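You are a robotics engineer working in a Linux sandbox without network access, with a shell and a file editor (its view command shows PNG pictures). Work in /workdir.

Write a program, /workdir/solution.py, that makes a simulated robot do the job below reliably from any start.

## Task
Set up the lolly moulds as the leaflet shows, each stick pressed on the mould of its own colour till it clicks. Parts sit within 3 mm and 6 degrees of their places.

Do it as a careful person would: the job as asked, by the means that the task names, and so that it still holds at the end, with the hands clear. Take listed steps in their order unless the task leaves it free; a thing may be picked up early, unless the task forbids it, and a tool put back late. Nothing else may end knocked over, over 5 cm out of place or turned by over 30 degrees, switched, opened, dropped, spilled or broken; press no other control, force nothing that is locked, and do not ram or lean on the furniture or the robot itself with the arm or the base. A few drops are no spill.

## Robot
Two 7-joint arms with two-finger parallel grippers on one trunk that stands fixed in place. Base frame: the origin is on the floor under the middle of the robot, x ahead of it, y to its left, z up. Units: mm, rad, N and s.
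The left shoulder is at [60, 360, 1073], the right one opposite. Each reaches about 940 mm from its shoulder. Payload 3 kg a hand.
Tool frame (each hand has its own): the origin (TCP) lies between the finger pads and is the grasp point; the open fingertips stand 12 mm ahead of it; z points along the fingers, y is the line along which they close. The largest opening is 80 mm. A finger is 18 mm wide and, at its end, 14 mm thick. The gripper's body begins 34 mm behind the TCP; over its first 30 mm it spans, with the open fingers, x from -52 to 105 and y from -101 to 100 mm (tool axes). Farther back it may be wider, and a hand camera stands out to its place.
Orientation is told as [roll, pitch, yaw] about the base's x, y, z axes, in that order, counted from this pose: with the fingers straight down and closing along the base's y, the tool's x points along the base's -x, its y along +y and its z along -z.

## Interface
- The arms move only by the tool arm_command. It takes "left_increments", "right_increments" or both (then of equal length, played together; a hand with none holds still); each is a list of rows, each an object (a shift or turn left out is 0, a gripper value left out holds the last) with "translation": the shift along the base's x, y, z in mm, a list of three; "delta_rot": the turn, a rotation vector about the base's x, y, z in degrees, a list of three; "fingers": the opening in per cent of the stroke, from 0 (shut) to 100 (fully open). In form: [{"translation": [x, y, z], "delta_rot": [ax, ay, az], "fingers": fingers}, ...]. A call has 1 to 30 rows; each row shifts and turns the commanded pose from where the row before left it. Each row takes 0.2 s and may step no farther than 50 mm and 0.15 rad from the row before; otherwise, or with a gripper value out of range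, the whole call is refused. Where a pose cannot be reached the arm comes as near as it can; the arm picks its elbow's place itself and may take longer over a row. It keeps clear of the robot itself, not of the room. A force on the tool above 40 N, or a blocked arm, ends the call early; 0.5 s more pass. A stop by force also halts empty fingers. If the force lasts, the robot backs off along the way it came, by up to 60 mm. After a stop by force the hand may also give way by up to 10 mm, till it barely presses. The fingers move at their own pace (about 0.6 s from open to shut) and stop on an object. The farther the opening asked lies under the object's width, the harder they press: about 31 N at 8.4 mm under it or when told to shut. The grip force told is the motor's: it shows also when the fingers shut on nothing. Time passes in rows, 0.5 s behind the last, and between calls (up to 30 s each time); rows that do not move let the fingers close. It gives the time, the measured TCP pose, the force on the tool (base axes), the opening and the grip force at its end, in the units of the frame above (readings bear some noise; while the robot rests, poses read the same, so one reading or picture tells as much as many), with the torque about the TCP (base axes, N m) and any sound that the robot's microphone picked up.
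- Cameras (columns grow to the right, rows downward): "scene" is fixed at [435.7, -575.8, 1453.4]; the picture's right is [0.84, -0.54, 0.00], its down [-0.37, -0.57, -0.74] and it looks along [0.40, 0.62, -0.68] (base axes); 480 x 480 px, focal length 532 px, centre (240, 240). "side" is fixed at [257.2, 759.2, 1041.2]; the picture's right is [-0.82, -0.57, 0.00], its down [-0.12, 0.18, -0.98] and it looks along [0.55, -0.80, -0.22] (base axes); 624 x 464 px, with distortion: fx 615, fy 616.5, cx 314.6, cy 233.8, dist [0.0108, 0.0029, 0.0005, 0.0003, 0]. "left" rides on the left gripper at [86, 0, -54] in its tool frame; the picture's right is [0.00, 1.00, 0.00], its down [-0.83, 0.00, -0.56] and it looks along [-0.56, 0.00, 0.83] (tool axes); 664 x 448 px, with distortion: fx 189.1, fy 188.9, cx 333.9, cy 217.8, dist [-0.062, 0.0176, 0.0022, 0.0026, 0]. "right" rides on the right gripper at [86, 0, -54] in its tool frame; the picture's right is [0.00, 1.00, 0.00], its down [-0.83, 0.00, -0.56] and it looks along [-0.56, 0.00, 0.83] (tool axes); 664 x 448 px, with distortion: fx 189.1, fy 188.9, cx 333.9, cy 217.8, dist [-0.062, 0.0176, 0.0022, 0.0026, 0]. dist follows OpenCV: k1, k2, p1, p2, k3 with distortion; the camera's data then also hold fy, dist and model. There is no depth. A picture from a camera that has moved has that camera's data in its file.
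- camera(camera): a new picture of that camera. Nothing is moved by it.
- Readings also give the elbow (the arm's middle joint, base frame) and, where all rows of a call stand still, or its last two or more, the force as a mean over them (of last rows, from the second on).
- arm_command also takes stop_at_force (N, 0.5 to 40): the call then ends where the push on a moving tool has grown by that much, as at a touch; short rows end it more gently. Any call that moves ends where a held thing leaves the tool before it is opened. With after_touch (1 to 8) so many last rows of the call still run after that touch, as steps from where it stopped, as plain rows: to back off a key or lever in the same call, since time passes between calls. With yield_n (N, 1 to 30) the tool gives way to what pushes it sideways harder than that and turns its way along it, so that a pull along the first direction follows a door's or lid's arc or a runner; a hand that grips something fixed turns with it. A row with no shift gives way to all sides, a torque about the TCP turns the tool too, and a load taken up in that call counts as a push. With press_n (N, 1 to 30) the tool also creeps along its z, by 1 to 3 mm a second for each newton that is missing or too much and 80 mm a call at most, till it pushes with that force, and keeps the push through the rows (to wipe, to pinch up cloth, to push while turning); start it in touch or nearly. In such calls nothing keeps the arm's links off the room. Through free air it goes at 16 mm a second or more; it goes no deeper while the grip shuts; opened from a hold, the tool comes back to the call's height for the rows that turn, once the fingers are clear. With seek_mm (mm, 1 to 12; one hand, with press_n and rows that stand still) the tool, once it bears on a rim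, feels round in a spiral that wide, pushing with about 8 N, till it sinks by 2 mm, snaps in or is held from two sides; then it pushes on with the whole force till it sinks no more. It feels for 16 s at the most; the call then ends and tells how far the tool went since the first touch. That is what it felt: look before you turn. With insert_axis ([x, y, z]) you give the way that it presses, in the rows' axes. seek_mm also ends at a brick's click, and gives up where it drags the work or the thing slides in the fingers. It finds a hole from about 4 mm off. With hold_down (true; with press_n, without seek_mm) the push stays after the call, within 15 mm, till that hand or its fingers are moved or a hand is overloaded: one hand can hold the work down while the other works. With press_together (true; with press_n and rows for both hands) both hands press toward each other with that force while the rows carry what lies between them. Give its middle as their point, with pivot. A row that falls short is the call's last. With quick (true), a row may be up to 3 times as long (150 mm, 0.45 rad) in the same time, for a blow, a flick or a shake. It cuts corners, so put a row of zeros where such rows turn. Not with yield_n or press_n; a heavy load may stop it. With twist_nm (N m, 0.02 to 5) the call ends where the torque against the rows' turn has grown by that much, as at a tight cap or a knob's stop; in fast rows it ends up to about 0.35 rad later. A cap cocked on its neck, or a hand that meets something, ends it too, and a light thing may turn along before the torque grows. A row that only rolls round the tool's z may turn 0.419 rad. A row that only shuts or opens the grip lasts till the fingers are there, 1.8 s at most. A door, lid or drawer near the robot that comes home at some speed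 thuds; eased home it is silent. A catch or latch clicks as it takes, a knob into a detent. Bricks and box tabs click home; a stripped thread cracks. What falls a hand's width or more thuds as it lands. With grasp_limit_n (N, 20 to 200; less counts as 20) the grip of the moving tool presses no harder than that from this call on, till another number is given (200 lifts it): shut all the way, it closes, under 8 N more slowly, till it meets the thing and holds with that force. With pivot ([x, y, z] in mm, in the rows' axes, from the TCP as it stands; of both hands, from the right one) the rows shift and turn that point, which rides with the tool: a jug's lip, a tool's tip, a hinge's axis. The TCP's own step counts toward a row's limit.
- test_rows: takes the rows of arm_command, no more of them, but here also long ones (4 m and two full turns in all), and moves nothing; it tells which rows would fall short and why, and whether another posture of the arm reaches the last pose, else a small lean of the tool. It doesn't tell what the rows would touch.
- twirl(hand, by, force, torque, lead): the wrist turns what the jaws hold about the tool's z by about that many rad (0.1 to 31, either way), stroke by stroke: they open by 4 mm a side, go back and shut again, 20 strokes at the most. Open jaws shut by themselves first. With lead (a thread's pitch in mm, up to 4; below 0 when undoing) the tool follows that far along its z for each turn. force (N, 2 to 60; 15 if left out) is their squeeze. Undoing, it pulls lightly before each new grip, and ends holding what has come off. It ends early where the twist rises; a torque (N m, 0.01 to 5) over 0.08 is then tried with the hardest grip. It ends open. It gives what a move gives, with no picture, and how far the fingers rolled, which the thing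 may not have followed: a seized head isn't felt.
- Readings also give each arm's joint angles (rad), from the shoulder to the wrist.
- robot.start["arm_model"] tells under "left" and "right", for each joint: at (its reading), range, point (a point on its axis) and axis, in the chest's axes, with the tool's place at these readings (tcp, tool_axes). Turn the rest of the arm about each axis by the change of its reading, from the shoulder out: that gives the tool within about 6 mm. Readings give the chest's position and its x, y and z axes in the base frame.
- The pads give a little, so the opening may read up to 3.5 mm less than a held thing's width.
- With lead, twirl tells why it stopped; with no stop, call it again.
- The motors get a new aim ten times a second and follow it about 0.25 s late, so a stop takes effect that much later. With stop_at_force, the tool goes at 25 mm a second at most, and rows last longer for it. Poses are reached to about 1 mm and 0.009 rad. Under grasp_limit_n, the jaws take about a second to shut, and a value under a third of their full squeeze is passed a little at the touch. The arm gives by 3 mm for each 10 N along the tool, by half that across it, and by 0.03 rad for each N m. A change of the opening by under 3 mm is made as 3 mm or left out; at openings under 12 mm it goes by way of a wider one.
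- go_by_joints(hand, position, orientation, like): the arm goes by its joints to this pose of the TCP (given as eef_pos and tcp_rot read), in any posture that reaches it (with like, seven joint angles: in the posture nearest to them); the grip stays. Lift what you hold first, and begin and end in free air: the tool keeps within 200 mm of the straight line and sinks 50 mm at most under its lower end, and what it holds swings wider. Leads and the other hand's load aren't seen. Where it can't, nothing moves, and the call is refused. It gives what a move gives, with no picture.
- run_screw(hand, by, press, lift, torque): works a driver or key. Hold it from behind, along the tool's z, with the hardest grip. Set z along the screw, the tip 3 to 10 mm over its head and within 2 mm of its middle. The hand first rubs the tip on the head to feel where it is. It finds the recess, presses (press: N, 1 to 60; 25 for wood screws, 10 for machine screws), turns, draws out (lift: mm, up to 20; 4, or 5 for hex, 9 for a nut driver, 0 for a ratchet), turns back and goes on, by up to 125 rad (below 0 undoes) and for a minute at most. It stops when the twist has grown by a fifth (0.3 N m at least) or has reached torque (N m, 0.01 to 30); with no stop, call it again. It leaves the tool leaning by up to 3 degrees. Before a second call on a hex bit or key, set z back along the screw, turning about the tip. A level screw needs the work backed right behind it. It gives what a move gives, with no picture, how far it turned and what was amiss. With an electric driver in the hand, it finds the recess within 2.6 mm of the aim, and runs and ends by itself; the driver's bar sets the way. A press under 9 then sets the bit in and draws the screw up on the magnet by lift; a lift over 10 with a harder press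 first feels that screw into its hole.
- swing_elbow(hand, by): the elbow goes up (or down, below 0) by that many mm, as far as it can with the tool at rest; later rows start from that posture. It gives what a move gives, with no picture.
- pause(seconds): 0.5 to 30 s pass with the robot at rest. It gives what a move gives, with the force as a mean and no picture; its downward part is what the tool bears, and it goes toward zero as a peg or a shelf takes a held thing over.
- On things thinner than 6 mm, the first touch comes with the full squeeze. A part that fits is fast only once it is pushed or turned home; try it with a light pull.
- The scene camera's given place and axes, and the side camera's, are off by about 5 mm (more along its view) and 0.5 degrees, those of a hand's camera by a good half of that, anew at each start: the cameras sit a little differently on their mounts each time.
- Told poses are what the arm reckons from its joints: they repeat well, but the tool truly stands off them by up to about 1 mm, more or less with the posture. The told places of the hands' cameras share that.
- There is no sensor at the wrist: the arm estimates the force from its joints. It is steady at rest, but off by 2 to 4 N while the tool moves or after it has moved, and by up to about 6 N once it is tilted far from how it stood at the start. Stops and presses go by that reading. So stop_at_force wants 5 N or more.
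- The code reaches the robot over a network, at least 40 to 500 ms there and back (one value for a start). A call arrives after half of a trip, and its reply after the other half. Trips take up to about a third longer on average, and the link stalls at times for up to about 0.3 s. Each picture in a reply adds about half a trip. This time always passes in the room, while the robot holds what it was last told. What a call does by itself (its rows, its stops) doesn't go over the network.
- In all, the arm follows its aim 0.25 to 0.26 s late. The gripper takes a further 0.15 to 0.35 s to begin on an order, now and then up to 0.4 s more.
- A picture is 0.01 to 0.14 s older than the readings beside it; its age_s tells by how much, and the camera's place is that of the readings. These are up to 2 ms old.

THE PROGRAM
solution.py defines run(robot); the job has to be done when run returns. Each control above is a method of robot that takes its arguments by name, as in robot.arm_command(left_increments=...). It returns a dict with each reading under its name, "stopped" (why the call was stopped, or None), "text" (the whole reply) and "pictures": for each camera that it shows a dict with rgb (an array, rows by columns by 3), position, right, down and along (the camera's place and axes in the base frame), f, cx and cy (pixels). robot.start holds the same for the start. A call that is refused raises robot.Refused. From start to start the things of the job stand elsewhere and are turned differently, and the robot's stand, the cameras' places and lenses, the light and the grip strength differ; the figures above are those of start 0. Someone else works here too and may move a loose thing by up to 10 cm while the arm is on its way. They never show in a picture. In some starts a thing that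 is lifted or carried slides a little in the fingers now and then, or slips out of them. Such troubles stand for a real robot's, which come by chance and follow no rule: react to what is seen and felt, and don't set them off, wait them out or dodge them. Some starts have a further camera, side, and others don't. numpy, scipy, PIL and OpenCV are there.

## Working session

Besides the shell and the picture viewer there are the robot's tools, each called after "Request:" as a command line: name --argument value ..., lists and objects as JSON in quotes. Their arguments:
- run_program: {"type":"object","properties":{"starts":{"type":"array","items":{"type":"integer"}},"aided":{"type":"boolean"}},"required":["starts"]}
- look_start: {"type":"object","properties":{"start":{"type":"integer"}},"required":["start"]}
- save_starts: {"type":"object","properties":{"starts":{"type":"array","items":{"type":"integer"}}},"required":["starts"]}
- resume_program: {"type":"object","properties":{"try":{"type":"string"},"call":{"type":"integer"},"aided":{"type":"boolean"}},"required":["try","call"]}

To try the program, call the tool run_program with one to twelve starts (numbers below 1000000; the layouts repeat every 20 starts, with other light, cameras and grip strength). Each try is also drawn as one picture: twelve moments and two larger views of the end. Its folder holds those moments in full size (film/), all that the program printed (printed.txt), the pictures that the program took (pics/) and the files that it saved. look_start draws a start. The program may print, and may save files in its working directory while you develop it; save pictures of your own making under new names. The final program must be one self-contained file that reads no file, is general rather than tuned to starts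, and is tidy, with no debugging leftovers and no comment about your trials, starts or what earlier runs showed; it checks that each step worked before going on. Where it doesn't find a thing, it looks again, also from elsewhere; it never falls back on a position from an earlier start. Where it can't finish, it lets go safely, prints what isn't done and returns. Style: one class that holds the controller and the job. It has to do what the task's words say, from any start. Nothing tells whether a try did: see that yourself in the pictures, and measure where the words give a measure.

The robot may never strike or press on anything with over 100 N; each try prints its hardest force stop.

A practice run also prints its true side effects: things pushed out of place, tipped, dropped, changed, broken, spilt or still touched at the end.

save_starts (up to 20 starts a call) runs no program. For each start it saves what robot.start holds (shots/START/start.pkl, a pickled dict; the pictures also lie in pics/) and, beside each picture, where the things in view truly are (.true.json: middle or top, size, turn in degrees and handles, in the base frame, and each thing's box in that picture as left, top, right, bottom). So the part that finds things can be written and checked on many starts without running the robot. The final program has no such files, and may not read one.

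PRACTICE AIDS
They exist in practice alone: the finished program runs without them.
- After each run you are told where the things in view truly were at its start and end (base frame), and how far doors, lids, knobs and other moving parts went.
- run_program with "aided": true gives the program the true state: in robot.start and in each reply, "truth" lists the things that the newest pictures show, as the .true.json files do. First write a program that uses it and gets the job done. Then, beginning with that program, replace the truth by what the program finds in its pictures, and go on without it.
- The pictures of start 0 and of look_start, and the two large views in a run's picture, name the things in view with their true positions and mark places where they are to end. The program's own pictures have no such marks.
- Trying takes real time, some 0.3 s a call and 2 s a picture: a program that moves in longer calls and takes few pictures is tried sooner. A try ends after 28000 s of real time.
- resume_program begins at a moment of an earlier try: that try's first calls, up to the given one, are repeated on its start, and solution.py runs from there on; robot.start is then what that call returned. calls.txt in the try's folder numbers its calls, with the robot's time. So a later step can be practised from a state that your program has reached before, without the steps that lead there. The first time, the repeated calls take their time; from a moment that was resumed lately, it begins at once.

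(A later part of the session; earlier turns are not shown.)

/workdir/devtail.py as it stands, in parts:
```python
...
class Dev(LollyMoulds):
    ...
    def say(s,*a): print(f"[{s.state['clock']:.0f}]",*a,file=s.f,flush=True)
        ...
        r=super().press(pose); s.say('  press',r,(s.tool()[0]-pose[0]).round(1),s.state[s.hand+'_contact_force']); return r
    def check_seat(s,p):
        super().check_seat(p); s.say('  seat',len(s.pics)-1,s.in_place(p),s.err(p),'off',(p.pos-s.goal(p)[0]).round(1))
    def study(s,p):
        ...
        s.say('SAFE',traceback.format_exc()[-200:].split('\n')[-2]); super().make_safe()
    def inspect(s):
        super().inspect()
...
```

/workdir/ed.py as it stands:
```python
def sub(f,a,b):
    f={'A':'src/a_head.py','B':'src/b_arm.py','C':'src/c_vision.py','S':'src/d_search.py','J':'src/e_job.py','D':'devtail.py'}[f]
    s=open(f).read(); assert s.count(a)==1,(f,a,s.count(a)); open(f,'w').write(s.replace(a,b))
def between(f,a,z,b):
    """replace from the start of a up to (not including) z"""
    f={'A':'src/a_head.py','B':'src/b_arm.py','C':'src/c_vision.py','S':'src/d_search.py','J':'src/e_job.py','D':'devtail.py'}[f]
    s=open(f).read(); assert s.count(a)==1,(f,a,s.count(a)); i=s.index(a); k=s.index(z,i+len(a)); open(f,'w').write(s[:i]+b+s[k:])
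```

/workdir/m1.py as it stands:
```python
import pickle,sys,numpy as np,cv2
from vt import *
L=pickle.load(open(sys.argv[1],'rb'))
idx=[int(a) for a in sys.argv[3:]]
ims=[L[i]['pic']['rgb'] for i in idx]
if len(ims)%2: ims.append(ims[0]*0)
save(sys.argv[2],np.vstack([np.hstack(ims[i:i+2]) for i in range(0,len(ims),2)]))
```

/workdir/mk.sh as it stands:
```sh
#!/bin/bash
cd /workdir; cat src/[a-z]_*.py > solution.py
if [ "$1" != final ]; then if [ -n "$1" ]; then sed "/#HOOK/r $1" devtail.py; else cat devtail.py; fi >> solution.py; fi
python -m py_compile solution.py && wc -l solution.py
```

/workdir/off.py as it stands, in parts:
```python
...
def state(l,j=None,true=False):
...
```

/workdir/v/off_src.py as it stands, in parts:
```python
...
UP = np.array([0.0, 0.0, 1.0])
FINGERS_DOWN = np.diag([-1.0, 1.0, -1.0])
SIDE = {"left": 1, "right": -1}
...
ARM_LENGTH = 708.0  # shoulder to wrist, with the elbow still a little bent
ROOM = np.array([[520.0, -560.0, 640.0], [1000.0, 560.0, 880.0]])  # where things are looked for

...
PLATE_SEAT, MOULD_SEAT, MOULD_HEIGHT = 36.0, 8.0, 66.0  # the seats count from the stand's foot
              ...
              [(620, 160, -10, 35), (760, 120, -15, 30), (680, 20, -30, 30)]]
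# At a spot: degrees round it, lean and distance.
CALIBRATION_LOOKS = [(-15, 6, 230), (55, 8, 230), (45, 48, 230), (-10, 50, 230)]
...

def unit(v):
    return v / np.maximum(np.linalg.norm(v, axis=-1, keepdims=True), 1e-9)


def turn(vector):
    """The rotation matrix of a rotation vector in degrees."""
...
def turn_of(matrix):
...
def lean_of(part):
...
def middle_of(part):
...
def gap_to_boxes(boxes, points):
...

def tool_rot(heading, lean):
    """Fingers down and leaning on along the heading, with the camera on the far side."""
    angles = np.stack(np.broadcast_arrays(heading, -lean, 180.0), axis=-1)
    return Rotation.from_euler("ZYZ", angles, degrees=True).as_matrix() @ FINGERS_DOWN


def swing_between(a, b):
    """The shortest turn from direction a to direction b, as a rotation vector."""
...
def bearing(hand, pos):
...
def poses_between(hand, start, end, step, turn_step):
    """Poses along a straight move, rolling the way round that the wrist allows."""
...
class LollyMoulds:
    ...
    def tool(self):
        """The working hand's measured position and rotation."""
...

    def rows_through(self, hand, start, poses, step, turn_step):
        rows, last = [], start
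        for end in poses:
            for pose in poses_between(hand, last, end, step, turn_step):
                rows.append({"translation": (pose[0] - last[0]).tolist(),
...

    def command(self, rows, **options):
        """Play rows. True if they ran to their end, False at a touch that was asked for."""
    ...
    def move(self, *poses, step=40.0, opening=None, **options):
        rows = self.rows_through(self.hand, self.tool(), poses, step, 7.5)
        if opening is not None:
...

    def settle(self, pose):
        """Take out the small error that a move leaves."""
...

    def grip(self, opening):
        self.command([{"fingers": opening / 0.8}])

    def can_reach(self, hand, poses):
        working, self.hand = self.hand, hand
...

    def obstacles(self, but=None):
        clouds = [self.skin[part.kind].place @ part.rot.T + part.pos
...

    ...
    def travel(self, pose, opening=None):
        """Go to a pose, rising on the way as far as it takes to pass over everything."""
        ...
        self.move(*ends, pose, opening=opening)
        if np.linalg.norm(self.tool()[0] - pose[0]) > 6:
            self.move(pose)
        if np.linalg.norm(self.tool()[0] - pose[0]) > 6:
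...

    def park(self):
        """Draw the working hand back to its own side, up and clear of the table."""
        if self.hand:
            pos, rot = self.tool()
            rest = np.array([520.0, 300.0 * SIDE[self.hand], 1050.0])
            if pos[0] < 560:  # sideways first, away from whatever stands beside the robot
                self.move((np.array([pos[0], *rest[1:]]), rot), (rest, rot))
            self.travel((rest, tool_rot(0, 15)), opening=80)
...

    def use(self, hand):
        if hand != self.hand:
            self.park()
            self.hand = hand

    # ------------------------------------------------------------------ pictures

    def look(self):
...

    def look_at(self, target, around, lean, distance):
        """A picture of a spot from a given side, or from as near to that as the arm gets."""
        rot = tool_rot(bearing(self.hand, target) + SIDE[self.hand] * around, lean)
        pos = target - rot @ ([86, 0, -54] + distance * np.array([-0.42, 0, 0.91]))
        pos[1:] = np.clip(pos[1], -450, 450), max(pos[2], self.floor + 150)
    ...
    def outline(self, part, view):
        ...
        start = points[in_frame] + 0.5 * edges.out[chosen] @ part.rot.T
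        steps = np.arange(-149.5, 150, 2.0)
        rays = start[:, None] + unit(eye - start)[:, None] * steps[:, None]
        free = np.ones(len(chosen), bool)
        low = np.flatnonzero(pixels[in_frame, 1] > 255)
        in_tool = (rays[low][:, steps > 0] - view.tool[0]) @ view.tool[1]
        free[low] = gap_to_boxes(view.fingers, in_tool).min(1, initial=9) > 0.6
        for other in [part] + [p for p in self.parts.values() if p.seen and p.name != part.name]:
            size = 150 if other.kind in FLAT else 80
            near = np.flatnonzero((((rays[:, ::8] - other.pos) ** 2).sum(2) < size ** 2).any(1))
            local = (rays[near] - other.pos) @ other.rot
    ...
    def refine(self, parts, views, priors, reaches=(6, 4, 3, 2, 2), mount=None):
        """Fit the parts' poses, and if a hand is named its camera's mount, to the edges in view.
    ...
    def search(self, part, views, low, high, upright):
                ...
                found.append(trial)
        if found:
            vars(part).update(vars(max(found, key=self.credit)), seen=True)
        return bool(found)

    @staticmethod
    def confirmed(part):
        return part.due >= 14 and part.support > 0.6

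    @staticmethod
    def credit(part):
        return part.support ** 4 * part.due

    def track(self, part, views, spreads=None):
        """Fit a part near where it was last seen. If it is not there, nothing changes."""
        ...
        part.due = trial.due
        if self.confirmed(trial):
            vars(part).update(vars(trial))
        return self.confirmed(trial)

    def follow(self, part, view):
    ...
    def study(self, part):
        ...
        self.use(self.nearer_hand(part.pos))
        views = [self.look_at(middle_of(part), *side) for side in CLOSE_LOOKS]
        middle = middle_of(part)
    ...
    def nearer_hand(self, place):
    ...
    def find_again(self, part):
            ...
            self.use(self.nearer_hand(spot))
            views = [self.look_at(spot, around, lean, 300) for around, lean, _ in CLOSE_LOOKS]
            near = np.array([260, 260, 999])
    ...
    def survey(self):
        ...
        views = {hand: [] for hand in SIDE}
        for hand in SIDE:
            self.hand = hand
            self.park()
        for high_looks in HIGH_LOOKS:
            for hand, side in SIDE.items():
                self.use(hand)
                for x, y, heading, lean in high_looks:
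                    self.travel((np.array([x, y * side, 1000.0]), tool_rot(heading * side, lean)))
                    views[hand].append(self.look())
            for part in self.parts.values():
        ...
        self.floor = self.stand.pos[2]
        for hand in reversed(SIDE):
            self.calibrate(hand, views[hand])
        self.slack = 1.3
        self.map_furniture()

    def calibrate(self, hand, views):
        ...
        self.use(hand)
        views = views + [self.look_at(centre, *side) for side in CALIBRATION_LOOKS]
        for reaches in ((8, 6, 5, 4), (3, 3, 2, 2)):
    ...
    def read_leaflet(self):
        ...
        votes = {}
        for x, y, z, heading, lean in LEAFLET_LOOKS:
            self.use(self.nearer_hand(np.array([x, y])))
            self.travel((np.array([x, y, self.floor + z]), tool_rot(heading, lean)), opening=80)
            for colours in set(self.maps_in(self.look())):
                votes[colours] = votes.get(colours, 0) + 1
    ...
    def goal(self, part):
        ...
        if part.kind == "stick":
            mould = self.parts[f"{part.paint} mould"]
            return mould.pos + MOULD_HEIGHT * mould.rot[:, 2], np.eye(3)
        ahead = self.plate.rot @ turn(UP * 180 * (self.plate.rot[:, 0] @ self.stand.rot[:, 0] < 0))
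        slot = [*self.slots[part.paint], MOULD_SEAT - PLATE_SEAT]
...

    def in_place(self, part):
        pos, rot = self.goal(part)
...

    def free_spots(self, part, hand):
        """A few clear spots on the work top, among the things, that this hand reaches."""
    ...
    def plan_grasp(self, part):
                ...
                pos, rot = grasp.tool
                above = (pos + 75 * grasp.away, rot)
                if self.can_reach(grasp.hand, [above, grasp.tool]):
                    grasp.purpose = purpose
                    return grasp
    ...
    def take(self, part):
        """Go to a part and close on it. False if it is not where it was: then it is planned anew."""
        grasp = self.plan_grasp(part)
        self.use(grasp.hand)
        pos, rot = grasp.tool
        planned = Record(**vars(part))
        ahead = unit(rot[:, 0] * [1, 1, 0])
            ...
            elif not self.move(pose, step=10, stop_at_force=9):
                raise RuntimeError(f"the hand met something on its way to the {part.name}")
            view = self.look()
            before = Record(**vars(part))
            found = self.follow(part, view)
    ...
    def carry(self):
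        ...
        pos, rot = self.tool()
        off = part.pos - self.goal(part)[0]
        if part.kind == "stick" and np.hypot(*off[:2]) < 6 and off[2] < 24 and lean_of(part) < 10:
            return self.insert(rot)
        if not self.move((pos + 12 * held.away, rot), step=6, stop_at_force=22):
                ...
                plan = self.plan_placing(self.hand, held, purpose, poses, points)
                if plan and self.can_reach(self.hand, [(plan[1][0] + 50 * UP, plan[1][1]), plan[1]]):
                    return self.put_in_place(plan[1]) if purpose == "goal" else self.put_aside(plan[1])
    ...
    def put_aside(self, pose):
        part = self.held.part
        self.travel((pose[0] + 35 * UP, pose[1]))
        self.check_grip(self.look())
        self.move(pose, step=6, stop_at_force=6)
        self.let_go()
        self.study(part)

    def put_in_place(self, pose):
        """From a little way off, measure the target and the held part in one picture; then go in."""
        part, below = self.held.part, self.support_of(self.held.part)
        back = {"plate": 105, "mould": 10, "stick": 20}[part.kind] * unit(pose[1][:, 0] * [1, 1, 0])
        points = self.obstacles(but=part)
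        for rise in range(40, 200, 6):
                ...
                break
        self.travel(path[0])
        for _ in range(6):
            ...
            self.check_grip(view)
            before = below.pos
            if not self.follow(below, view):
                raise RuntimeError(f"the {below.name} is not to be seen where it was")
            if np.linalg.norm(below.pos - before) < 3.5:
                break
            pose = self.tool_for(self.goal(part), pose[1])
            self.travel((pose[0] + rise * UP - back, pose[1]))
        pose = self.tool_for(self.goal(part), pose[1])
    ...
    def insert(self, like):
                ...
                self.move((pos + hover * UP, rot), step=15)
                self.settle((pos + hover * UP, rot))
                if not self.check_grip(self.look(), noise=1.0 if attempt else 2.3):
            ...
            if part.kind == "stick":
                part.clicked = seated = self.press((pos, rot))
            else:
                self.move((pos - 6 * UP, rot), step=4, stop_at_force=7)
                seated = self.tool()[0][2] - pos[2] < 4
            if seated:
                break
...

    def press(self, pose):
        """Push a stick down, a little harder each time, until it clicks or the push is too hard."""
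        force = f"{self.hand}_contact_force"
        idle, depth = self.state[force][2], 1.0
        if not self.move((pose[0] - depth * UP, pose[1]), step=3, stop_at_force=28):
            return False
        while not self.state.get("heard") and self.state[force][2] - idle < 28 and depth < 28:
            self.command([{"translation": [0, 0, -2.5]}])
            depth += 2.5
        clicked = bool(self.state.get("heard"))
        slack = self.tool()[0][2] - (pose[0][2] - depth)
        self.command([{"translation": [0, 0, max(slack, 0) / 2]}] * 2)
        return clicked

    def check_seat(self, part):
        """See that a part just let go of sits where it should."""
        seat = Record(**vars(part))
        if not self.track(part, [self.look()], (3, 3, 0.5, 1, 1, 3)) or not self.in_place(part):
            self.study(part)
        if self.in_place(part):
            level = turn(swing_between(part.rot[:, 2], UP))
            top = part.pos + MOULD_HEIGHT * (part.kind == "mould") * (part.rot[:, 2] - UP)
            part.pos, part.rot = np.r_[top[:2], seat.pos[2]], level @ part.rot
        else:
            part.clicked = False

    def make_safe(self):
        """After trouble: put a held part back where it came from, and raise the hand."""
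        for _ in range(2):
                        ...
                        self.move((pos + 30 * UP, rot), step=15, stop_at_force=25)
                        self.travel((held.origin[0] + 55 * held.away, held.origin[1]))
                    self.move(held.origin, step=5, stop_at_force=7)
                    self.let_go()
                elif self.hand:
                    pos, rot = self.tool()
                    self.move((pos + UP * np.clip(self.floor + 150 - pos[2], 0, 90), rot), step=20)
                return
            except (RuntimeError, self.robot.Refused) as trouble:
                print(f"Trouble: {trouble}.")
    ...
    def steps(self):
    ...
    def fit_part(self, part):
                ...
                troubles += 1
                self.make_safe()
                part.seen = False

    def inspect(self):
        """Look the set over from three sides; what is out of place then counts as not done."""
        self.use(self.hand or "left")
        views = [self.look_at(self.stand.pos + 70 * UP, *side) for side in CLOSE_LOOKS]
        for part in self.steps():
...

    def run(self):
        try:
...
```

```bash
cd /workdir; python - <<'E'
from ed import *
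sub('A','''ROOM = np.array(''','''REST = np.array([690.0, 390.0, 1000.0])  # where the left hand waits; the right one mirrors it
EASY_POSTURE = [-0.6, 0.3, 0.55, 2.05, -0.3, 0.6, -2.9]  # joints there, in rad, far from their limits
ROOM = np.array(''')
between('A','# At a spot: degrees round it','\n\ndef unit','''# Round a spot: degrees from its far side at which the camera stands.
CALIBRATION_LOOKS = (-10, 70, 150, 230)
CLOSE_LOOKS = (0, 110, 220)
# Towards the back of the table: x, y, height over it and heading.
LEAFLET_LOOKS = [(850, -130, 170, 0), (860, -60, 150, 10), (850, -220, 160, 5), (830, 60, 170, 15),
                 (850, 150, 170, -10), (850, 280, 170, 0), (840, 400, 170, 10), (840, -380, 170, -10)]
''')
sub('A','''def tool_rot(heading, lean):
    """Fingers down and leaning on along the heading, with the camera on the far side."""
    angles = np.stack(np.broadcast_arrays(heading, -lean, 180.0), axis=-1)
''','''def tool_rot(heading, lean, around=0):
    """Fingers down and leaning on along the heading; the camera stands round from the far side."""
    angles = np.stack(np.broadcast_arrays(heading, -lean, 180.0 + around), axis=-1)
''')
between('B','    def settle(self, pose):','    def grip(','''    def is_at(self, pose, distance=6.0, angle=3.0):
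        pos, rot = self.tool()
        return (np.linalg.norm(pos - pose[0]) < distance
                and np.linalg.norm(turn_of(rot @ pose[1].T)) < angle)

    def settle(self, pose, *within):
        """Take out the error that a move leaves; it is trouble if the hand stays far off."""
        for _ in range(2):
            if not self.is_at(pose, *within):
                self.move(pose, step=10)
        if not self.is_at(pose):
            raise RuntimeError(f"the {self.hand} hand fell short of its aim")

''')
between('B','    def can_reach(','    def obstacles(','''    def can_reach(self, *poses):
        rows = self.rows_through(poses, 150, 25)
        try:
            return "fall short" not in self.robot.test_rows(**{f"{self.hand}_increments": rows})["text"]
        except self.robot.Refused:
            return False

''')
sub('B','''    def rows_through(self, hand, start, poses, step, turn_step):
        rows, last = [], start
        for end in poses:
            for pose in poses_between(hand, last, end, step, turn_step):''','''    def rows_through(self, poses, step, turn_step):
        rows, last = [], self.tool()
        for end in poses:
            for pose in poses_between(self.hand, last, end, step, turn_step):''')
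sub('B','self.rows_through(self.hand, self.tool(), poses, step, 7.5)','self.rows_through(poses, step, 7.5)')
between('B','''        if np.linalg.norm(self.tool()[0] - pose[0]) > 6:
            self.move(pose)''','    def use(','''
    def reach(self, pose, opening=None):
        self.travel(pose, opening)
        self.settle(pose)

    def park(self):
        """Draw the working hand back to its own side, and unwind the arm if it has got twisted."""
        if self.hand:
            rest = (REST * [1, SIDE[self.hand], 1], tool_rot(0, 15))
            self.travel(rest, opening=80)
            twist = np.abs(np.subtract(self.state[f"{self.hand}_joint angles"], EASY_POSTURE)).max()
            if twist > 0.6 and self.tool()[0][2] > REST[2] - 60:
                angles = Rotation.from_matrix(rest[1] @ FINGERS_DOWN).as_euler("xyz")
                self.state = self.robot.go_by_joints(
                    hand=self.hand, position=rest[0].tolist(), orientation=angles.tolist(),
                    like=EASY_POSTURE)
        self.hand = None

''')
between('C','    def look_at(self','        pos = target - rot','''    def look_at(self, target, around, distance=200):
        """A picture of a spot from a given side, or from as near to that as the arm gets."""
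        rot = tool_rot(bearing(self.hand, target), 12, SIDE[self.hand] * around)
''')
between('C','        steps = np.arange(-149.5','        for other in [part]','''        steps = np.arange(-149.5, 150, 2.0)
        sight, distance = unit(eye - start)[:, None], np.linalg.norm(eye - start, axis=1)[:, None]
        rays = start[:, None] + sight * steps[:, None]
        free = np.ones(len(chosen), bool)
        low = np.flatnonzero(pixels[in_frame, 1] > 255)
        from_eye = np.minimum(np.arange(60, 150, 2.0), distance[low] - 0.5)
        in_tool = (eye - sight[low] * from_eye[..., None] - view.tool[0]) @ view.tool[1]
        free[low] = gap_to_boxes(view.fingers, in_tool).min(1, initial=9) > 0.6
''')
sub('S','''        if found:
            vars(part).update(vars(max(found, key=self.credit)), seen=True)
        return bool(found)
''','''        if found:
            self.adopt(part, max(found, key=self.credit))
        return bool(found)

    def adopt(self, part, trial):
        """Take over a measured pose. Where the seated plate has gone, the whole set has gone."""
        if part is self.plate and self.in_place(part) and abs(trial.pos[2] - part.pos[2]) < 4:
            twist = turn(UP * ((turn_of(trial.rot @ part.rot.T)[2] + 90) % 180 - 90))
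            shift = (trial.pos - part.pos) * [1, 1, 0]
            for rider in [self.stand] + [p for p in self.steps()[1:] if self.in_place(p)]:
                rider.pos, rider.rot = part.pos + shift + twist @ (rider.pos - part.pos), twist @ rider.rot
        vars(part).update(vars(trial), seen=True)
''')
sub('S','''        if self.confirmed(trial):
            vars(part).update(vars(trial))
''','''        if self.confirmed(trial):
            self.adopt(part, trial)
''')
sub('S','self.look_at(middle_of(part), *side) for side in CLOSE_LOOKS','self.look_at(middle_of(part), around) for around in CLOSE_LOOKS')
sub('S','self.look_at(spot, around, lean, 300) for around, lean, _ in CLOSE_LOOKS','self.look_at(spot, around, 270) for around in CLOSE_LOOKS')
sub('S','''            self.hand = hand
            self.park()
''','''            self.hand = hand  # sideways first, away from whatever stands beside the robot
            pos, rot = self.tool()
            self.move((np.array([pos[0], 300 * SIDE[hand], 1050]), rot))
            self.park()
''')
sub('S','''        for hand in reversed(SIDE):
            self.calibrate(hand, views[hand])
        self.slack = 1.3
''','''        for hand in SIDE:
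            self.calibrate(hand, views[hand])
        self.slack = 1.3
        for part in self.parts.values():
            own = views[self.nearer_hand(part.pos)]
            if not (part.seen and self.confirmed(part)):
                part.seen = False
                self.search(part, own[-4:], *ROOM, True)
''')
between('S','''        views = views + [self.look_at(centre''','''        tag = ''','''        for around in CALIBRATION_LOOKS + (None,):
            if around is not None:
                views.append(self.look_at(centre, around, 230))
            priors = [(p.pos, p.rot, np.eye(3), (30, 30, 30, 0.02, 0.02, 10)) for p in parts]
            self.refine(parts, views, priors, (3, 3, 2, 2) if around is None else (8, 5), mount=hand)
''')
sub('S','''        for x, y, z, heading, lean in LEAFLET_LOOKS:
            self.use(self.nearer_hand(np.array([x, y])))
            self.travel((np.array([x, y, self.floor + z]), tool_rot(heading, lean)), opening=80)
''','''        for x, y, z, heading in LEAFLET_LOOKS:
            self.use(self.nearer_hand(np.array([x, y])))
            self.travel((np.array([x, y, self.floor + z]), tool_rot(heading, 22, 180)), opening=80)
''')
sub('J','''            mould = self.parts[f"{part.paint} mould"]
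            return mould.pos + MOULD_HEIGHT * mould.rot[:, 2], np.eye(3)
''','''            mould = self.support_of(part)
            pos, rot = self.goal(mould) if part.clicked else (mould.pos, mould.rot)
            return pos + MOULD_HEIGHT * rot[:, 2], np.eye(3)
''')
between('J','    def in_place(self','    def free_spots(','''    def is_near_goal(self, part, across, height, angle):
        pos, rot = self.goal(part)
        off = part.pos - pos
        turned = np.linalg.norm(turn_of(part.rot @ rot.T)) if part is self.plate else lean_of(part)
        return part.seen and np.hypot(*off[:2]) < across and abs(off[2]) < height and turned < angle

    def in_place(self, part):
        """Whether a part sits in its seat, as far as the pictures can tell."""
        if part.kind == "stick" and not part.clicked:
            return False
        return self.is_covered(part) or self.is_near_goal(part, 3.5, 3.5, 5)

''')
sub('J','''                above = (pos + 75 * grasp.away, rot)
                if self.can_reach(grasp.hand, [above, grasp.tool]):
''','''                self.use(grasp.hand)
                if self.can_reach((pos + 75 * grasp.away, rot), grasp.tool):
''')
sub('J','''        grasp = self.plan_grasp(part)
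        self.use(grasp.hand)
''','''        grasp = self.plan_grasp(part)
''')
sub('J','''                raise RuntimeError(f"the hand met something on its way to the {part.name}")
''','''                raise RuntimeError(f"the hand met something on its way to the {part.name}")
            self.settle(pose, 2, 1.5)
''')
sub('J','''        off = part.pos - self.goal(part)[0]
        if part.kind == "stick" and np.hypot(*off[:2]) < 6 and off[2] < 24 and lean_of(part) < 10:
''','''        if part.kind == "stick" and self.is_near_goal(part, 6, 24, 10):
''')
sub('J','self.can_reach(self.hand, [(plan[1][0] + 50 * UP, plan[1][1]), plan[1]])','self.can_reach((plan[1][0] + 50 * UP, plan[1][1]), plan[1])')
sub('J','self.travel((pose[0] + 35 * UP, pose[1]))','self.reach((pose[0] + 35 * UP, pose[1]))')
sub('J','self.travel(path[0])','self.reach(path[0])')
sub('J','''            before = below.pos
            if not self.follow(below, view):
''','''            before = below.pos
            if part.kind == "stick" and not self.track(self.plate, [view]) and not self.track(below, [view]):
                self.follow(self.plate, view)
            if not self.follow(below, view):
''')
sub('J','self.travel((pose[0] + rise * UP - back, pose[1]))','self.reach((pose[0] + rise * UP - back, pose[1]))')
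sub('J','self.settle((pos + hover * UP, rot))','self.settle((pos + hover * UP, rot), 0.45, 0.3)')
sub('J','''                part.clicked = seated = self.press((pos, rot))
''','''                clicked, home = self.press((pos, rot))
                seated = clicked or (home and (part.clicked or attempt > 0))
''')
sub('J','''- pos[2] < 4
''','''- pos[2] < 2.5
''')
sub('J','''        self.let_go()
        part.pos, part.rot = self.goal(part)
        self.check_seat(part)
''','''        self.let_go()
        part.pos, part.rot = self.goal(part)
        part.clicked = part.kind == "stick"
        view = self.look()
        if part is not self.plate:
            self.track(self.plate, [view])
        self.check_seat(part, [view])
''')
between('J','    def press(self','    def make_safe(','''    def press(self, pose):
        """Push a stick down, harder and harder. Tells if it clicked and if it went all the way."""
        force = f"{self.hand}_contact_force"
        idle, depth = self.state[force][2], 1.0
        free = self.move((pose[0] - depth * UP, pose[1]), step=3, stop_at_force=28)
        while free and not self.state.get("heard") and self.state[force][2] - idle < 28 and depth < 28:
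            self.command([{"translation": [0, 0, -2.5]}])
            depth += 2.5
        clicked = any(sound in str(self.state.get("heard")) for sound in ("snap", "click"))
        height = self.tool()[0][2] - pose[0][2]
        if free:
            self.command([{"translation": [0, 0, max(height + depth, 0) / 2]}] * 2)
        return clicked, height < 1

    def check_seat(self, part, views):
        """See that a part sits where it should; in doubt, look at it closely."""
        if not (self.track(part, views, (3, 3, 1, 1, 1, 3)) and self.in_place(part)):
            self.study(part)
        if self.in_place(part):  # then it stands level, at its seat's height
            top = part.pos + MOULD_HEIGHT * (part.kind == "mould") * (part.rot[:, 2] - UP)
            part.pos = np.r_[top[:2], self.goal(part)[0][2]]
            part.rot = turn(swing_between(part.rot[:, 2], UP)) @ part.rot
        elif part.clicked and not self.is_near_goal(part, 6, 24, 10):
            part.clicked = self.support_of(part).seen = False

''')
sub('J','''                        self.travel((held.origin[0] + 55 * held.away, held.origin[1]))
''','''                        self.reach((held.origin[0] + 55 * held.away, held.origin[1]))
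''')
sub('J','''                elif self.hand:
                    pos, rot = self.tool()
                    self.move((pos + UP * np.clip(self.floor + 150 - pos[2], 0, 90), rot), step=20)
                return
''','''                if self.hand:
                    pos, rot = self.tool()
                    self.move((pos + UP * np.clip(self.floor + 150 - pos[2], 0, 90), rot), step=20)
                return self.park()
''')
sub('J','''"""After trouble: put a held part back where it came from, and raise the hand."""''','''"""Put a held part back where it came from, then raise the hand and draw it back."""''')
between('J','''        views = [self.look_at(self.stand.pos''','    def run(self)','''        views = [self.look_at(self.stand.pos + 70 * UP, around) for around in CLOSE_LOOKS]
        for part in self.steps():
            if self.in_place(part) and not self.is_covered(part):
                self.check_seat(part, views)

''')
sub('J','''        self.make_safe()
        try:
            self.park()
        except (RuntimeError, self.robot.Refused) as trouble:
            print(f"Trouble: {trouble}.")
''','''        self.make_safe()
''')
sub('D','''    def check_seat(s,p):
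        super().check_seat(p);''','''    def park(s):
        h=s.hand; t=s.state['clock']; super().park()
        if h: s.say('park',h,f"{s.state['clock']-t:.1f}s",s.state[h+'_joint angles'],s.state['text'][:40].replace('\\n',' '))
    def check_seat(s,p,v):
        super().check_seat(p,v);''')
between('D','    def inspect(s):','#HOOK','')
E
./mk.sh; grep -n "can_reach\|travel(" src/*.py; python t9.py 010_start2
```

```text
1368 solution.py
src/b_arm.py:85:    def can_reach(self, *poses):
src/b_arm.py:114:    def travel(self, pose, opening=None):
src/b_arm.py:127:        self.travel(pose, opening)
src/b_arm.py:134:            self.travel(rest, opening=80)
src/c_vision.py:14:        self.travel((pos, rot), opening=80)
src/d_search.py:183:                    self.travel((np.array([x, y * side, 1000.0]), tool_rot(heading * side, lean)))
src/d_search.py:276:            self.travel((np.array([x, y, self.floor + z]), tool_rot(heading, 22, 180)), opening=80)
src/e_job.py:146:                if self.can_reach((pos + 75 * grasp.away, rot), grasp.tool):
src/e_job.py:172:                self.travel(pose, opening=grasp.opening)
src/e_job.py:262:                if plan and self.can_reach((plan[1][0] + 50 * UP, plan[1][1]), plan[1]):
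[(array([876., 248., 760.]), np.float64(0.0)), (array([884., 284., 720.]), np.float64(0.0)), (array([ 712., -320.,  770.]), np.float64(0.0)), (array([864., 212., 790.]), np.float64(0.0)), (array([896., 324., 700.]), np.float64(0.0))]
True [ 716.6 -317.7  779.2] 0.8817204301075269 93
True [ 716.6 -317.6  779.2] 0.8817204301075269 93
True [ 716.6 -317.6  779.2] 0.8817204301075269 93
True [ 716.6 -317.7  779.2] 0.8817204301075269 93
True [ 716.60571473 -317.62281026  779.23505262] 0.8723404255319149 94
{'name': 'yellow stick', 'kind': 'stick', 'paint': 'yellow', 'pos': array([ 709.59506477, -354.37223668,  755.39739109]), 'rot': array([[ 9.99998993e-01, -1.41937720e-03,  2.58300908e-06],
       [ 1.41937722e-03,  9.99998993e-01, -4.33517510e-06],
       [-2.57685323e-06,  4.33883700e-06,  1.00000000e+00]]), 'seen': True, 'clicked': False, 'support': np.float64(0.8524590163934426), 'due': np.int64(61), 'home': None}
```

```bash
cd /workdir; tail -1 runs/010_start3/log.txt
```

```text
[1298] real 3025 pics 274
```

Request:
run_program --starts '[2,4]' --aided true

```text
start 2: the program ran to its end; ended at 418 s after 363 calls; force stops 0; side effects: none; picture: runs/011_start2/film.png
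truly, at the start (base frame, mm): holed lolly plate middle [685.0, 313.0, 744.0], turned -90.0 degrees; red lolly mould middle [867.0, 363.0, 763.0], turned -90.0 degrees; yellow lolly mould middle [867.0, 223.0, 763.0], turned -90.0 degrees; green lolly mould middle [797.0, 363.0, 763.0], turned -90.0 degrees; blue lolly mould middle [867.0, 293.0, 763.0], turned -90.0 degrees; orange lolly mould middle [797.0, 293.0, 763.0], turned -90.0 degrees; purple lolly mould middle [797.0, 223.0, 763.0], turned -90.0 degrees; red lolly stick middle [796.0, -247.0, 775.0], turned -90.0 degrees; yellow lolly stick middle [714.0, -319.0, 775.0], turned -90.0 degrees; green lolly stick middle [796.0, -319.0, 775.0], turned -90.0 degrees; blue lolly stick middle [714.0, -175.0, 775.0], turned -90.0 degrees; orange lolly stick middle [796.0, -175.0, 775.0], turned -90.0 degrees; purple lolly stick middle [714.0, -247.0, 775.0], turned -90.0 degrees; lolly board middle [755.0, 43.0, 750.0], turned -90.0 degrees; lolly stand middle [777.0, 33.0, 755.0], turned -90.0 degrees
truly, at the end (base frame, mm): holed lolly plate middle [786.0, 33.0, 780.0], turned -90.0 degrees; red lolly mould middle [749.0, 95.0, 771.0], turned -127.0 degrees; yellow lolly mould middle [749.0, 34.0, 771.0], turned -114.0 degrees; green lolly mould middle [750.0, -29.0, 771.0], turned -98.0 degrees; blue lolly mould middle [821.0, 96.0, 771.0], turned -90.0 degrees; orange lolly mould middle [822.0, 33.0, 771.0], turned -159.0 degrees; purple lolly mould middle [821.0, -30.0, 771.0], turned -153.0 degrees; red lolly stick middle [749.0, 95.0, 800.0], turned -69.0 degrees; yellow lolly stick middle [749.0, 33.0, 800.0], turned -54.0 degrees; green lolly stick middle [750.0, -29.0, 800.0], turned -64.0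 degrees; blue lolly stick middle [821.0, 96.0, 800.0], turned -63.0 degrees; orange lolly stick middle [822.0, 33.0, 801.0], turned -61.0 degrees; purple lolly stick middle [821.0, -30.0, 800.0], turned -67.0 degrees
Done: the plate, six moulds and six sticks are in place.

start 4: the program ran to its end; ended at 748 s after 470 calls; force stops 0; side effects: none; picture: runs/011_start4/film.png
truly, at the start (base frame, mm): holed lolly plate middle [685.0, 313.0, 744.0], turned -90.0 degrees; red lolly mould middle [867.0, 363.0, 763.0], turned -90.0 degrees; yellow lolly mould middle [867.0, 223.0, 763.0], turned -90.0 degrees; green lolly mould middle [797.0, 363.0, 763.0], turned -90.0 degrees; blue lolly mould middle [867.0, 293.0, 763.0], turned -90.0 degrees; orange lolly mould middle [797.0, 293.0, 763.0], turned -90.0 degrees; purple lolly mould middle [797.0, 223.0, 763.0], turned -90.0 degrees; red lolly stick middle [796.0, -247.0, 775.0], turned -90.0 degrees; yellow lolly stick middle [714.0, -319.0, 775.0], turned -90.0 degrees; green lolly stick middle [796.0, -319.0, 775.0], turned -90.0 degrees; blue lolly stick middle [714.0, -175.0, 775.0], turned -90.0 degrees; orange lolly stick middle [796.0, -175.0, 775.0], turned -90.0 degrees; purple lolly stick middle [714.0, -247.0, 775.0], turned -90.0 degrees
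truly, at the end (base frame, mm): holed lolly plate middle [787.0, 33.0, 780.0], turned -90.0 degrees; red lolly mould middle [750.0, 97.0, 771.0], turned -131.0 degrees; yellow lolly mould middle [750.0, 33.0, 771.0], turned -104.0 degrees; green lolly mould middle [751.0, -30.0, 771.0], turned -91.0 degrees; blue lolly mould middle [822.0, 97.0, 771.0], turned -89.0 degrees; orange lolly mould middle [822.0, 34.0, 771.0], turned -153.0 degrees; purple lolly mould middle [822.0, -29.0, 771.0], turned -148.0 degrees; red lolly stick middle [750.0, 97.0, 800.0], turned -69.0 degrees; yellow lolly stick middle [750.0, 33.0, 800.0], turned -65.0 degrees; green lolly stick middle [751.0, -30.0, 800.0], turned -71.0 degrees; blue lolly stick middle [822.0, 97.0, 800.0], turned -70.0 degrees; orange lolly stick middle [822.0, 34.0, 800.0], turned -74.0 degrees; purple lolly stick middle [823.0, -29.0, 800.0], turned -82.0 degrees
Trouble: the yellow mould does not go into its place.
Trouble: the blue stick left the fingers.
Trouble: the blue stick left the fingers.
Done: the plate, six moulds and six sticks are in place.
```

```bash
cd /workdir; cat > brief.py <<'E'
import sys,re,numpy as np
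for r in sys.argv[1:]:
    print('=====',r)
    for l in open(f'runs/{r}/log.txt'):
        l=l.rstrip(); show=True
        m=re.search(r'(?:plate|mould|stick|stand) \[\s*([-\d. ]+)\]',l); e=np.array(m.group(1).split(),float) if m else np.zeros(3)
        big=np.abs(e).max()>2.2
        s=re.findall(r'([01]\.\d\d)/(\d+)',l); low=s and float(s[-1][0])<0.75
        if '  follow' in l: show='False' in l or big or low or float(l.split()[-1])>2.5
        elif '  grip' in l: show='True' in l or big or low
        elif '  seat' in l: show='False' in l or big or low
        elif 'cmd snap' in l or 'as was asked' in l: show=False
        elif 'press (True' in l: show=False
        elif 'PLAN' in l: show='lean 0 goal' not in l or float(l.split()[-1][:-1])>4
        elif 'park' in l: show=False
        elif re.search(r'\]    \w',l): show=big or low or 'False' in l
        if show: print(l[:175])
E
python brief.py 011_start2 011_start4; grep -h park runs/011_start2/log.txt; grep -h "PLAN.*stick" runs/011_start2/log.txt
```

```text
===== 011_start2
[81] mounts {'left': ([1.2, 0.2, 1.4], [-0.24, -0.1, -0.07]), 'right': ([-1.2, -1.8, 0.5], [0.26, -0.07, -0.04])} floor 730.9
[84] map 14 ['pobgyr']
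[86] map 15 ['pobgyr']
[91] PLAN plate [684. 313. 730.] lean 0 goal ['left', 23, 0, 22] open 66 roll -176 tilt 22 6.4s
[250] PLAN purple stick [ 714. -247.  781.] lean 0 goal ['right', 22, 0, 15] open 34 roll -171 tilt 15 4.1s
[301] PLAN blue stick [ 714. -174.  781.] lean 0 goal ['left', 22, 0, 28] open 34 roll -187 tilt 28 6.8s
[330] PLAN green stick [ 795. -319.  781.] lean 0 goal ['right', 22, 0, 8] open 34 roll -176 tilt 8 4.6s
[410] SAFE NoneType: None
[418] real 807 pics 110
===== 011_start4
[96] mounts {'left': ([-2.1, -1.9, -2.2], [0.01, -0.08, 0.04]), 'right': ([0.7, 2.9, 1.5], [-0.12, 0.39, 0.26])} floor 732.6
[96]    red mould [-0.5  2.   2.4] lean 0.0/0 s0.90/455 True
[96]    orange mould [-0.3  1.6  2.6] lean 0.0/0 s0.99/635 True
[96]    yellow mould [-0.2  1.8  2.8] lean 0.0/0 s0.97/630 True
[96]    green mould [-0.7  1.5  2.7] lean 0.0/0 s0.91/540 True
[96]    blue mould [-0.4  1.8  2.6] lean 0.0/0 s0.97/550 True
[96]    purple mould [-0.1  1.7  2.7] lean 0.0/0 s0.98/622 True
[99] map 14 ['pobgyr']
[101] map 15 ['pobgyr']
[108] PLAN plate [685. 314. 732.] lean 0 goal ['left', 23, 0, 22] open 66 roll -176 tilt 22 6.2s
[115]   follow 18 True plate [-0.6  1.   2.3] lean 0.0/0 yaw 0.2 s0.84/140 moved 0.3
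[124]   follow 20 True stand [0.3 1.8 1.8] yaw 0.27 s1.00/72 moved 3.6
[132]   grip 22 plate [-0.6  0.6  2.5] lean 0.2/0 yaw 0.2 s0.84/140 False chg 0.0 0.86/133 [-8.7  0.1 21. ] 21.9 w49.8
[142]   follow 24 True purple mould [-0.7  0.8  2.7] lean 0.0/0 s1.00/72 moved 1.0
[144]   follow 25 True purple mould [-0.6  0.9  2.7] lean 0.0/0 s1.00/80 moved 0.1
[147]   follow 26 True purple mould [-0.7  0.7  2.7] lean 0.0/0 s1.00/71 moved 0.3
[152]   grip 27 purple mould [-0.3  1.1  2.6] lean 0.1/0 s1.00/71 False chg 0.2 0.95/84 [-31.9  -0.1  48. ] 34.0 w37.5
[156]   grip 28 purple mould [0.1 1.4 3.7] lean 0.3/0 s1.00/71 False chg 0.4 0.85/89 [-32.2  -0.3  48.1] 34.0 w37.2
[161]   grip 29 purple mould [0.1 1.3 2.9] lean 0.1/0 s1.00/71 False chg 0.1 0.84/93 [-32.3  -0.3  48.1] 34.0 w37.2
[173]   follow 31 True orange mould [-0.3  1.2  2.6] lean 0.0/0 s1.00/94 moved 0.7
[175]   follow 32 True orange mould [-0.3  1.   2.7] lean 0.0/0 s0.99/94 moved 0.3
[177]   follow 33 True orange mould [-0.3  1.1  2.7] lean 0.0/0 s1.00/93 moved 0.1
[187]   grip 35 orange mould [0.6 1.  3.2] lean 0.4/0 s1.00/93 False chg 0.2 0.91/94 [-21.1  -0.1  52.5] 21.9 w38.1
[192]   grip 36 orange mould [0.2 1.5 2.6] lean 0.2/0 s1.00/93 False chg 0.1 0.89/93 [-21.1  -0.2  52.4] 21.9 w38.1
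[204]   follow 38 True blue mould [-0.2  1.1  2.7] lean 0.0/0 s0.98/87 moved 0.2
[205]   follow 39 True blue mould [-0.1  1.   2.7] lean 0.0/0 s0.99/67 moved 0.2
[208]   follow 40 True blue mould [-0.1  1.1  2.7] lean 0.0/0 s1.00/64 moved 0.1
[216]   grip 42 blue mould [0.2 0.7 2.4] lean 0.2/0 s1.00/64 False chg 0.2 0.99/94 [-20.5   0.   51.9] 22.1 w37.0
[221]   grip 43 blue mould [0.3 0.9 3. ] lean 0.2/0 s1.00/64 False chg 0.1 1.00/92 [-20.6   0.   52. ] 22.1 w37.0
[232]   follow 45 True green mould [-0.6  1.6  2.7] lean 0.0/0 s0.91/90 moved 0.9
[232]   follow 45 False yellow mould [-0.   1.5  2.8] lean 0.0/0 s0.98/70 moved 0.0
[234]   follow 46 True green mould [-0.5  1.4  2.7] lean 0.0/0 s0.92/79 moved 0.2
[236]   follow 47 True green mould [-0.2  1.3  2.7] lean 0.0/0 s0.94/78 moved 0.3
[246]   grip 49 green mould [0.5 1.  2.7] lean 0.2/0 s0.94/78 False chg 0.2 0.88/93 [-21.   -0.1  52.2] 21.8 w38.1
[262]   follow 52 True yellow mould [-0.1  1.9  2.8] lean 0.0/0 s1.00/94 moved 0.5
[264]   follow 53 True yellow mould [-0.   1.4  2.8] lean 0.0/0 s1.00/94 moved 0.5
[266]   follow 54 True yellow mould [-0.1  1.3  2.9] lean 0.0/0 s0.93/94 moved 0.1
[271]   grip 55 yellow mould [-1.2  2.2 15.3] lean 0.2/1 s0.93/94 False chg 0.0 0.46/85 [-21.2   0.   52.4] 21.9 w36.4
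[275]   grip 56 yellow mould [-0.3  1.4 14.3] lean 0.1/2 s0.93/94 False chg 0.0 0.50/72 [-21.2   0.   52.4] 21.9 w36.4
[279]   grip 57 yellow mould [-0.5  1.7 13.3] lean 0.2/2 s0.93/94 False chg 0.0 0.35/63 [-21.2   0.   52.4] 21.9 w36.4
[286]   grip 58 yellow mould [ 0.3  1.7 13.2] lean 0.2/3 s0.93/94 False chg 0.0 0.33/61 [-21.2   0.   52.4] 21.9 w36.4
[292]   grip 59 yellow mould [-0.6  2.1 13.2] lean 0.2/2 s0.93/94 False chg 0.0 0.32/60 [-21.2   0.   52.4] 21.9 w36.4
[296] SAFE RuntimeError: the yellow mould does not go into its place
[343]   study 65 True yellow mould [0.3 1.1 2.5] lean 0.0/0 s0.92/263 lost: []
[353]   follow 66 True yellow mould [-0.3  1.4  2.5] lean 0.0/0 s1.00/94 moved 0.7
[355]   follow 67 True yellow mould [-0.3  1.3  2.5] lean 0.0/0 s1.00/94 moved 0.1
[357]   follow 68 True yellow mould [-0.3  1.1  2.6] lean 0.0/0 s0.97/94 moved 0.3
[362]   grip 69 yellow mould [-0.1  2.   2.5] lean 0.1/1 s0.97/94 False chg 0.3 0.88/94 [-20.6   0.1  52.5] 21.7 w37.0
[365]   grip 70 yellow mould [-0.1  1.8  2.4] lean 0.3/1 s0.97/94 False chg 0.2 0.88/94 [-20.6   0.1  52.3] 21.7 w37.0
[370]   grip 71 yellow mould [0.2 1.7 2.3] lean 0.3/0 s0.97/94 False chg 0.1 0.88/83 [-20.6   0.2  52.3] 21.7 w37.0
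[381]   follow 73 True red mould [-0.7  1.5  2.4] lean 0.0/0 s1.00/94 moved 0.4
[383]   follow 74 True red mould [-0.7  1.5  2.5] lean 0.0/0 s1.00/71 moved 0.0
[386]   follow 75 True red mould [-0.9  1.2  2.5] lean 0.0/0 s0.97/67 moved 0.3
[390]   grip 76 red mould [-0.8  1.1  2.9] lean 0.1/0 s0.97/67 False chg 0.2 0.93/70 [-27.1  -0.   50.2] 27.9 w38.1
[410] PLAN purple stick [ 714. -248.  782.] lean 0 goal ['right', 22, 0, 22] open 34 roll -181 tilt 22 4.2s
[425]   follow 84 True purple mould [ 0.7 -0.9  1.8] lean 0.0/0 s0.90/81 moved 2.6
[475] PLAN blue stick [ 714. -175.  781.] lean 0 goal ['left', 22, 0, 22] open 34 roll -173 tilt 22 6.7s
[482]   follow 95 True blue stick [-0.9  2.3  1.4] lean 0.0/0 s1.00/49 moved 0.6
[489] SAFE RuntimeError: the blue stick left the fingers
[527]   study 102 True blue stick [ 0.4 -0.1  1.2] lean 0.0/0 s0.99/135 lost: []
[536] PLAN blue stick [ 713. -177.  781.] lean 0 goal ['left', 22, 0, 28] open 34 roll -182 tilt 28 9.3s
[542]   follow 103 True blue stick [0.  2.7 1.2] lean 0.0/0 s1.00/38 moved 2.9
[544]   follow 104 True blue stick [-0.6  2.8  1.2] lean 0.0/0 s1.00/48 moved 0.6
[546]   follow 105 True blue stick [-0.6  2.9  1.3] lean 0.0/0 s1.00/40 moved 0.1
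[552] SAFE RuntimeError: the blue stick left the fingers
[589]   study 111 True blue stick [ 0.2 -0.5  1.3] lean 0.0/0 s0.99/133 lost: []
[598] PLAN blue stick [ 713. -177.  781.] lean 0 goal ['left', 22, 0, 22] open 34 roll -174 tilt 22 9.2s
[603]   follow 112 True blue stick [-0.3  2.3  1.3] lean 0.0/0 s1.00/38 moved 2.8
[607]   follow 114 True blue stick [-0.7  2.3  1.3] lean 0.0/0 s0.97/38 moved 0.2
[612]   grip 115 blue stick [-0.3  1.5  2.3] lean 0.1/0 s0.97/38 True chg 2.2 0.94/34 [-6.7  0.1 18.5] 22.1 w17.9
[739] SAFE NoneType: None
[748] real 1229 pics 143
[7] park left 6.3s [-0.021, 0.213, -0.026, 2.07, 0.023, 0.597, -3.211] clock: 7.4 left_eef_pos: [689.7, 389.3, 
[15] park right 6.3s [-0.113, 0.208, 0.066, 2.072, 0.007, 0.602, -3.199] clock: 14.9 left_eef_pos: [689.7, 389.1,
[23] park left 2.6s [-0.265, 0.216, 0.22, 2.068, -0.061, 0.602, -3.152] clock: 23.4 left_eef_pos: [689.8, 390.8,
[47] park right 17.8s [-0.34, 0.223, 0.297, 2.063, -0.087, 0.609, -3.135] clock: 47.0 left_eef_pos: [690.0, 390.4,
[68] park left 8.5s [-0.066, 0.209, 0.016, 2.075, 0.021, 0.592, -3.211] clock: 68.1 left_eef_pos: [689.1, 391.5,
[91] park right 5.9s [-0.339, 0.218, 0.293, 2.07, -0.079, 0.604, -3.145] clock: 91.4 left_eef_pos: [689.0, 390.7,
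[250] park left 3.7s [-0.281, 0.218, 0.236, 2.061, -0.066, 0.614, -3.15] clock: 250.2 left_eef_pos: [690.0, 391.1
[301] park right 5.4s [-0.421, 0.227, 0.38, 2.065, -0.108, 0.613, -3.121] clock: 301.3 left_eef_pos: [689.8, 390.2
[330] park left 4.1s [-0.286, 0.22, 0.244, 2.063, -0.068, 0.607, -3.143] clock: 329.8 left_eef_pos: [690.5, 389.1
[418] park right 6.4s [-0.291, 0.223, 0.25, 2.063, -0.072, 0.604, -3.142] clock: 418.0 left_eef_pos: [690.6, 388.8
[250] PLAN purple stick [ 714. -247.  781.] lean 0 goal ['right', 22, 0, 15] open 34 roll -171 tilt 15 4.1s
[273] PLAN orange stick [ 797. -175.  781.] lean 0 goal ['right', 22, 0, 28] open 34 roll -166 tilt 28 1.3s
[301] PLAN blue stick [ 714. -174.  781.] lean 0 goal ['left', 22, 0, 28] open 34 roll -187 tilt 28 6.8s
[330] PLAN green stick [ 795. -319.  781.] lean 0 goal ['right', 22, 0, 8] open 34 roll -176 tilt 8 4.6s
[352] PLAN yellow stick [ 714. -320.  781.] lean 0 goal ['right', 22, 0, 15] open 34 roll -177 tilt 15 0.7s
[375] PLAN red stick [ 796. -247.  781.] lean 0 goal ['right', 22, 0, 22] open 34 roll -180 tilt 22 0.7s
```

```bash
cd /workdir; awk '/PLAN blue stick/{c++} c>=1' runs/011_start4/log.txt | head -32 | cut -c1-200; awk '$2>478 && $2<495 || $2>544 && $2<556' runs/011_start4/calls.txt; python m1.py runs/011_start4/log.pkl v/a.png 55 56 96 105 114 115
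```

```text
[475] PLAN blue stick [ 714. -175.  781.] lean 0 goal ['left', 22, 0, 22] open 34 roll -173 tilt 22 6.7s
[480]   follow 94 True blue stick [-0.3  2.2  1.4] lean 0.0/0 s1.00/38 moved 2.5
[482]   follow 95 True blue stick [-0.9  2.3  1.4] lean 0.0/0 s1.00/49 moved 0.6
[484]   follow 96 True blue stick [-0.9  2.2  1.5] lean 0.0/0 s1.00/40 moved 0.1
[489]    cmd None stopped in row 2 (left hand): the held thing left the tool; the commanded pose is now the  [ 712.7 -172.9  862.1] [0.4, -0.1, 0.4]
[489] SAFE RuntimeError: the blue stick left the fingers
[495] park left 5.2s [-0.846, 0.309, 0.827, 2.058, -0.354, 0.632, -2.957] clock: 495.4 left_eef_pos: [690.1, 389.4
[527]   study 102 True blue stick [ 0.4 -0.1  1.2] lean 0.0/0 s0.99/135 lost: []
[536] park right 8.9s [-0.56, 0.243, 0.525, 2.07, -0.187, 0.606, -3.068] clock: 535.6 left_eef_pos: [690.2, 389.3
[536] PLAN blue stick [ 713. -177.  781.] lean 0 goal ['left', 22, 0, 28] open 34 roll -182 tilt 28 9.3s
[542]   follow 103 True blue stick [0.  2.7 1.2] lean 0.0/0 s1.00/38 moved 2.9
[544]   follow 104 True blue stick [-0.6  2.8  1.2] lean 0.0/0 s1.00/48 moved 0.6
[546]   follow 105 True blue stick [-0.6  2.9  1.3] lean 0.0/0 s1.00/40 moved 0.1
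[552]    cmd None stopped in row 2 (left hand): the held thing left the tool; the commanded pose is now the  [ 712.8 -174.1  863. ] [-0.7, -1.2, -0.8]
[552] SAFE RuntimeError: the blue stick left the fingers
[558] park left 5.3s [-0.846, 0.309, 0.827, 2.054, -0.354, 0.641, -2.951] clock: 557.9 left_eef_pos: [690.1, 389.8
[589]   study 111 True blue stick [ 0.2 -0.5  1.3] lean 0.0/0 s0.99/133 lost: []
[598] park right 8.9s [-0.415, 0.223, 0.377, 2.068, -0.112, 0.607, -3.112] clock: 597.8 left_eef_pos: [690.1, 389.4
[598] PLAN blue stick [ 713. -177.  781.] lean 0 goal ['left', 22, 0, 22] open 34 roll -174 tilt 22 9.2s
[603]   follow 112 True blue stick [-0.3  2.3  1.3] lean 0.0/0 s1.00/38 moved 2.8
[605]   follow 113 True blue stick [-0.6  2.1  1.3] lean 0.0/0 s0.96/48 moved 0.4
[607]   follow 114 True blue stick [-0.7  2.3  1.3] lean 0.0/0 s0.97/38 moved 0.2
[612]   grip 115 blue stick [-0.3  1.5  2.3] lean 0.1/0 s0.97/38 True chg 2.2 0.94/34 [-6.7  0.1 18.5] 22.1 w17.9
[616]   grip 116 blue stick [-0.7  1.6  2.1] lean 0.4/0 s0.97/38 False chg 0.3 0.94/31 [-6.8 -0.  18.7] 22.1 w17.9
[616]   follow 116 True blue mould [0.  2.  2.1] lean 0.0/0 s0.93/70 moved 1.0
[622]   grip 117 blue stick [-0.9  0.8  2.1] lean 0.1/1 s0.97/38 False chg 0.1 0.92/24 [-6.9 -0.1 18.8] 22.1 w17.9
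[626]    cmd snap None [821.8  97.6 826.6] [-0.8, -0.7, 6.5]
[627]   press (True, np.True_) [ 0.1 -0.5  0.7] [0.6, -0.5, 1.1]
[630]   seat 118 True blue stick [-0.4  1.3  1. ] lean 0.0/0 s1.00/29 off [-1.4 -0.1  0. ]
[635] park left 4.3s [-0.873, 0.318, 0.855, 2.056, -0.375, 0.639, -2.939] clock: 634.7 left_eef_pos: [689.8, 389.7
[635] PLAN green stick [ 797. -318.  782.] lean 0 goal ['right', 22, 0, 8] open 34 roll -181 tilt 8 3.9s
[638]   follow 119 True green stick [ 1.2 -0.7  1.6] lean 0.0/0 s1.00/48 moved 1.7
311 480.1 s arm_command
312 480.4 s camera
313 481.9 s arm_command
314 482.1 s camera
315 484.4 s arm_command
316 484.6 s camera
317 486.2 s arm_command
318 487.6 s arm_command
319 489.0 s arm_command
320 490.2 s arm_command
340 544.3 s camera
341 546.5 s arm_command
342 546.9 s camera
343 549.2 s arm_command
344 550.4 s arm_command
345 551.7 s arm_command
346 552.6 s arm_command
```

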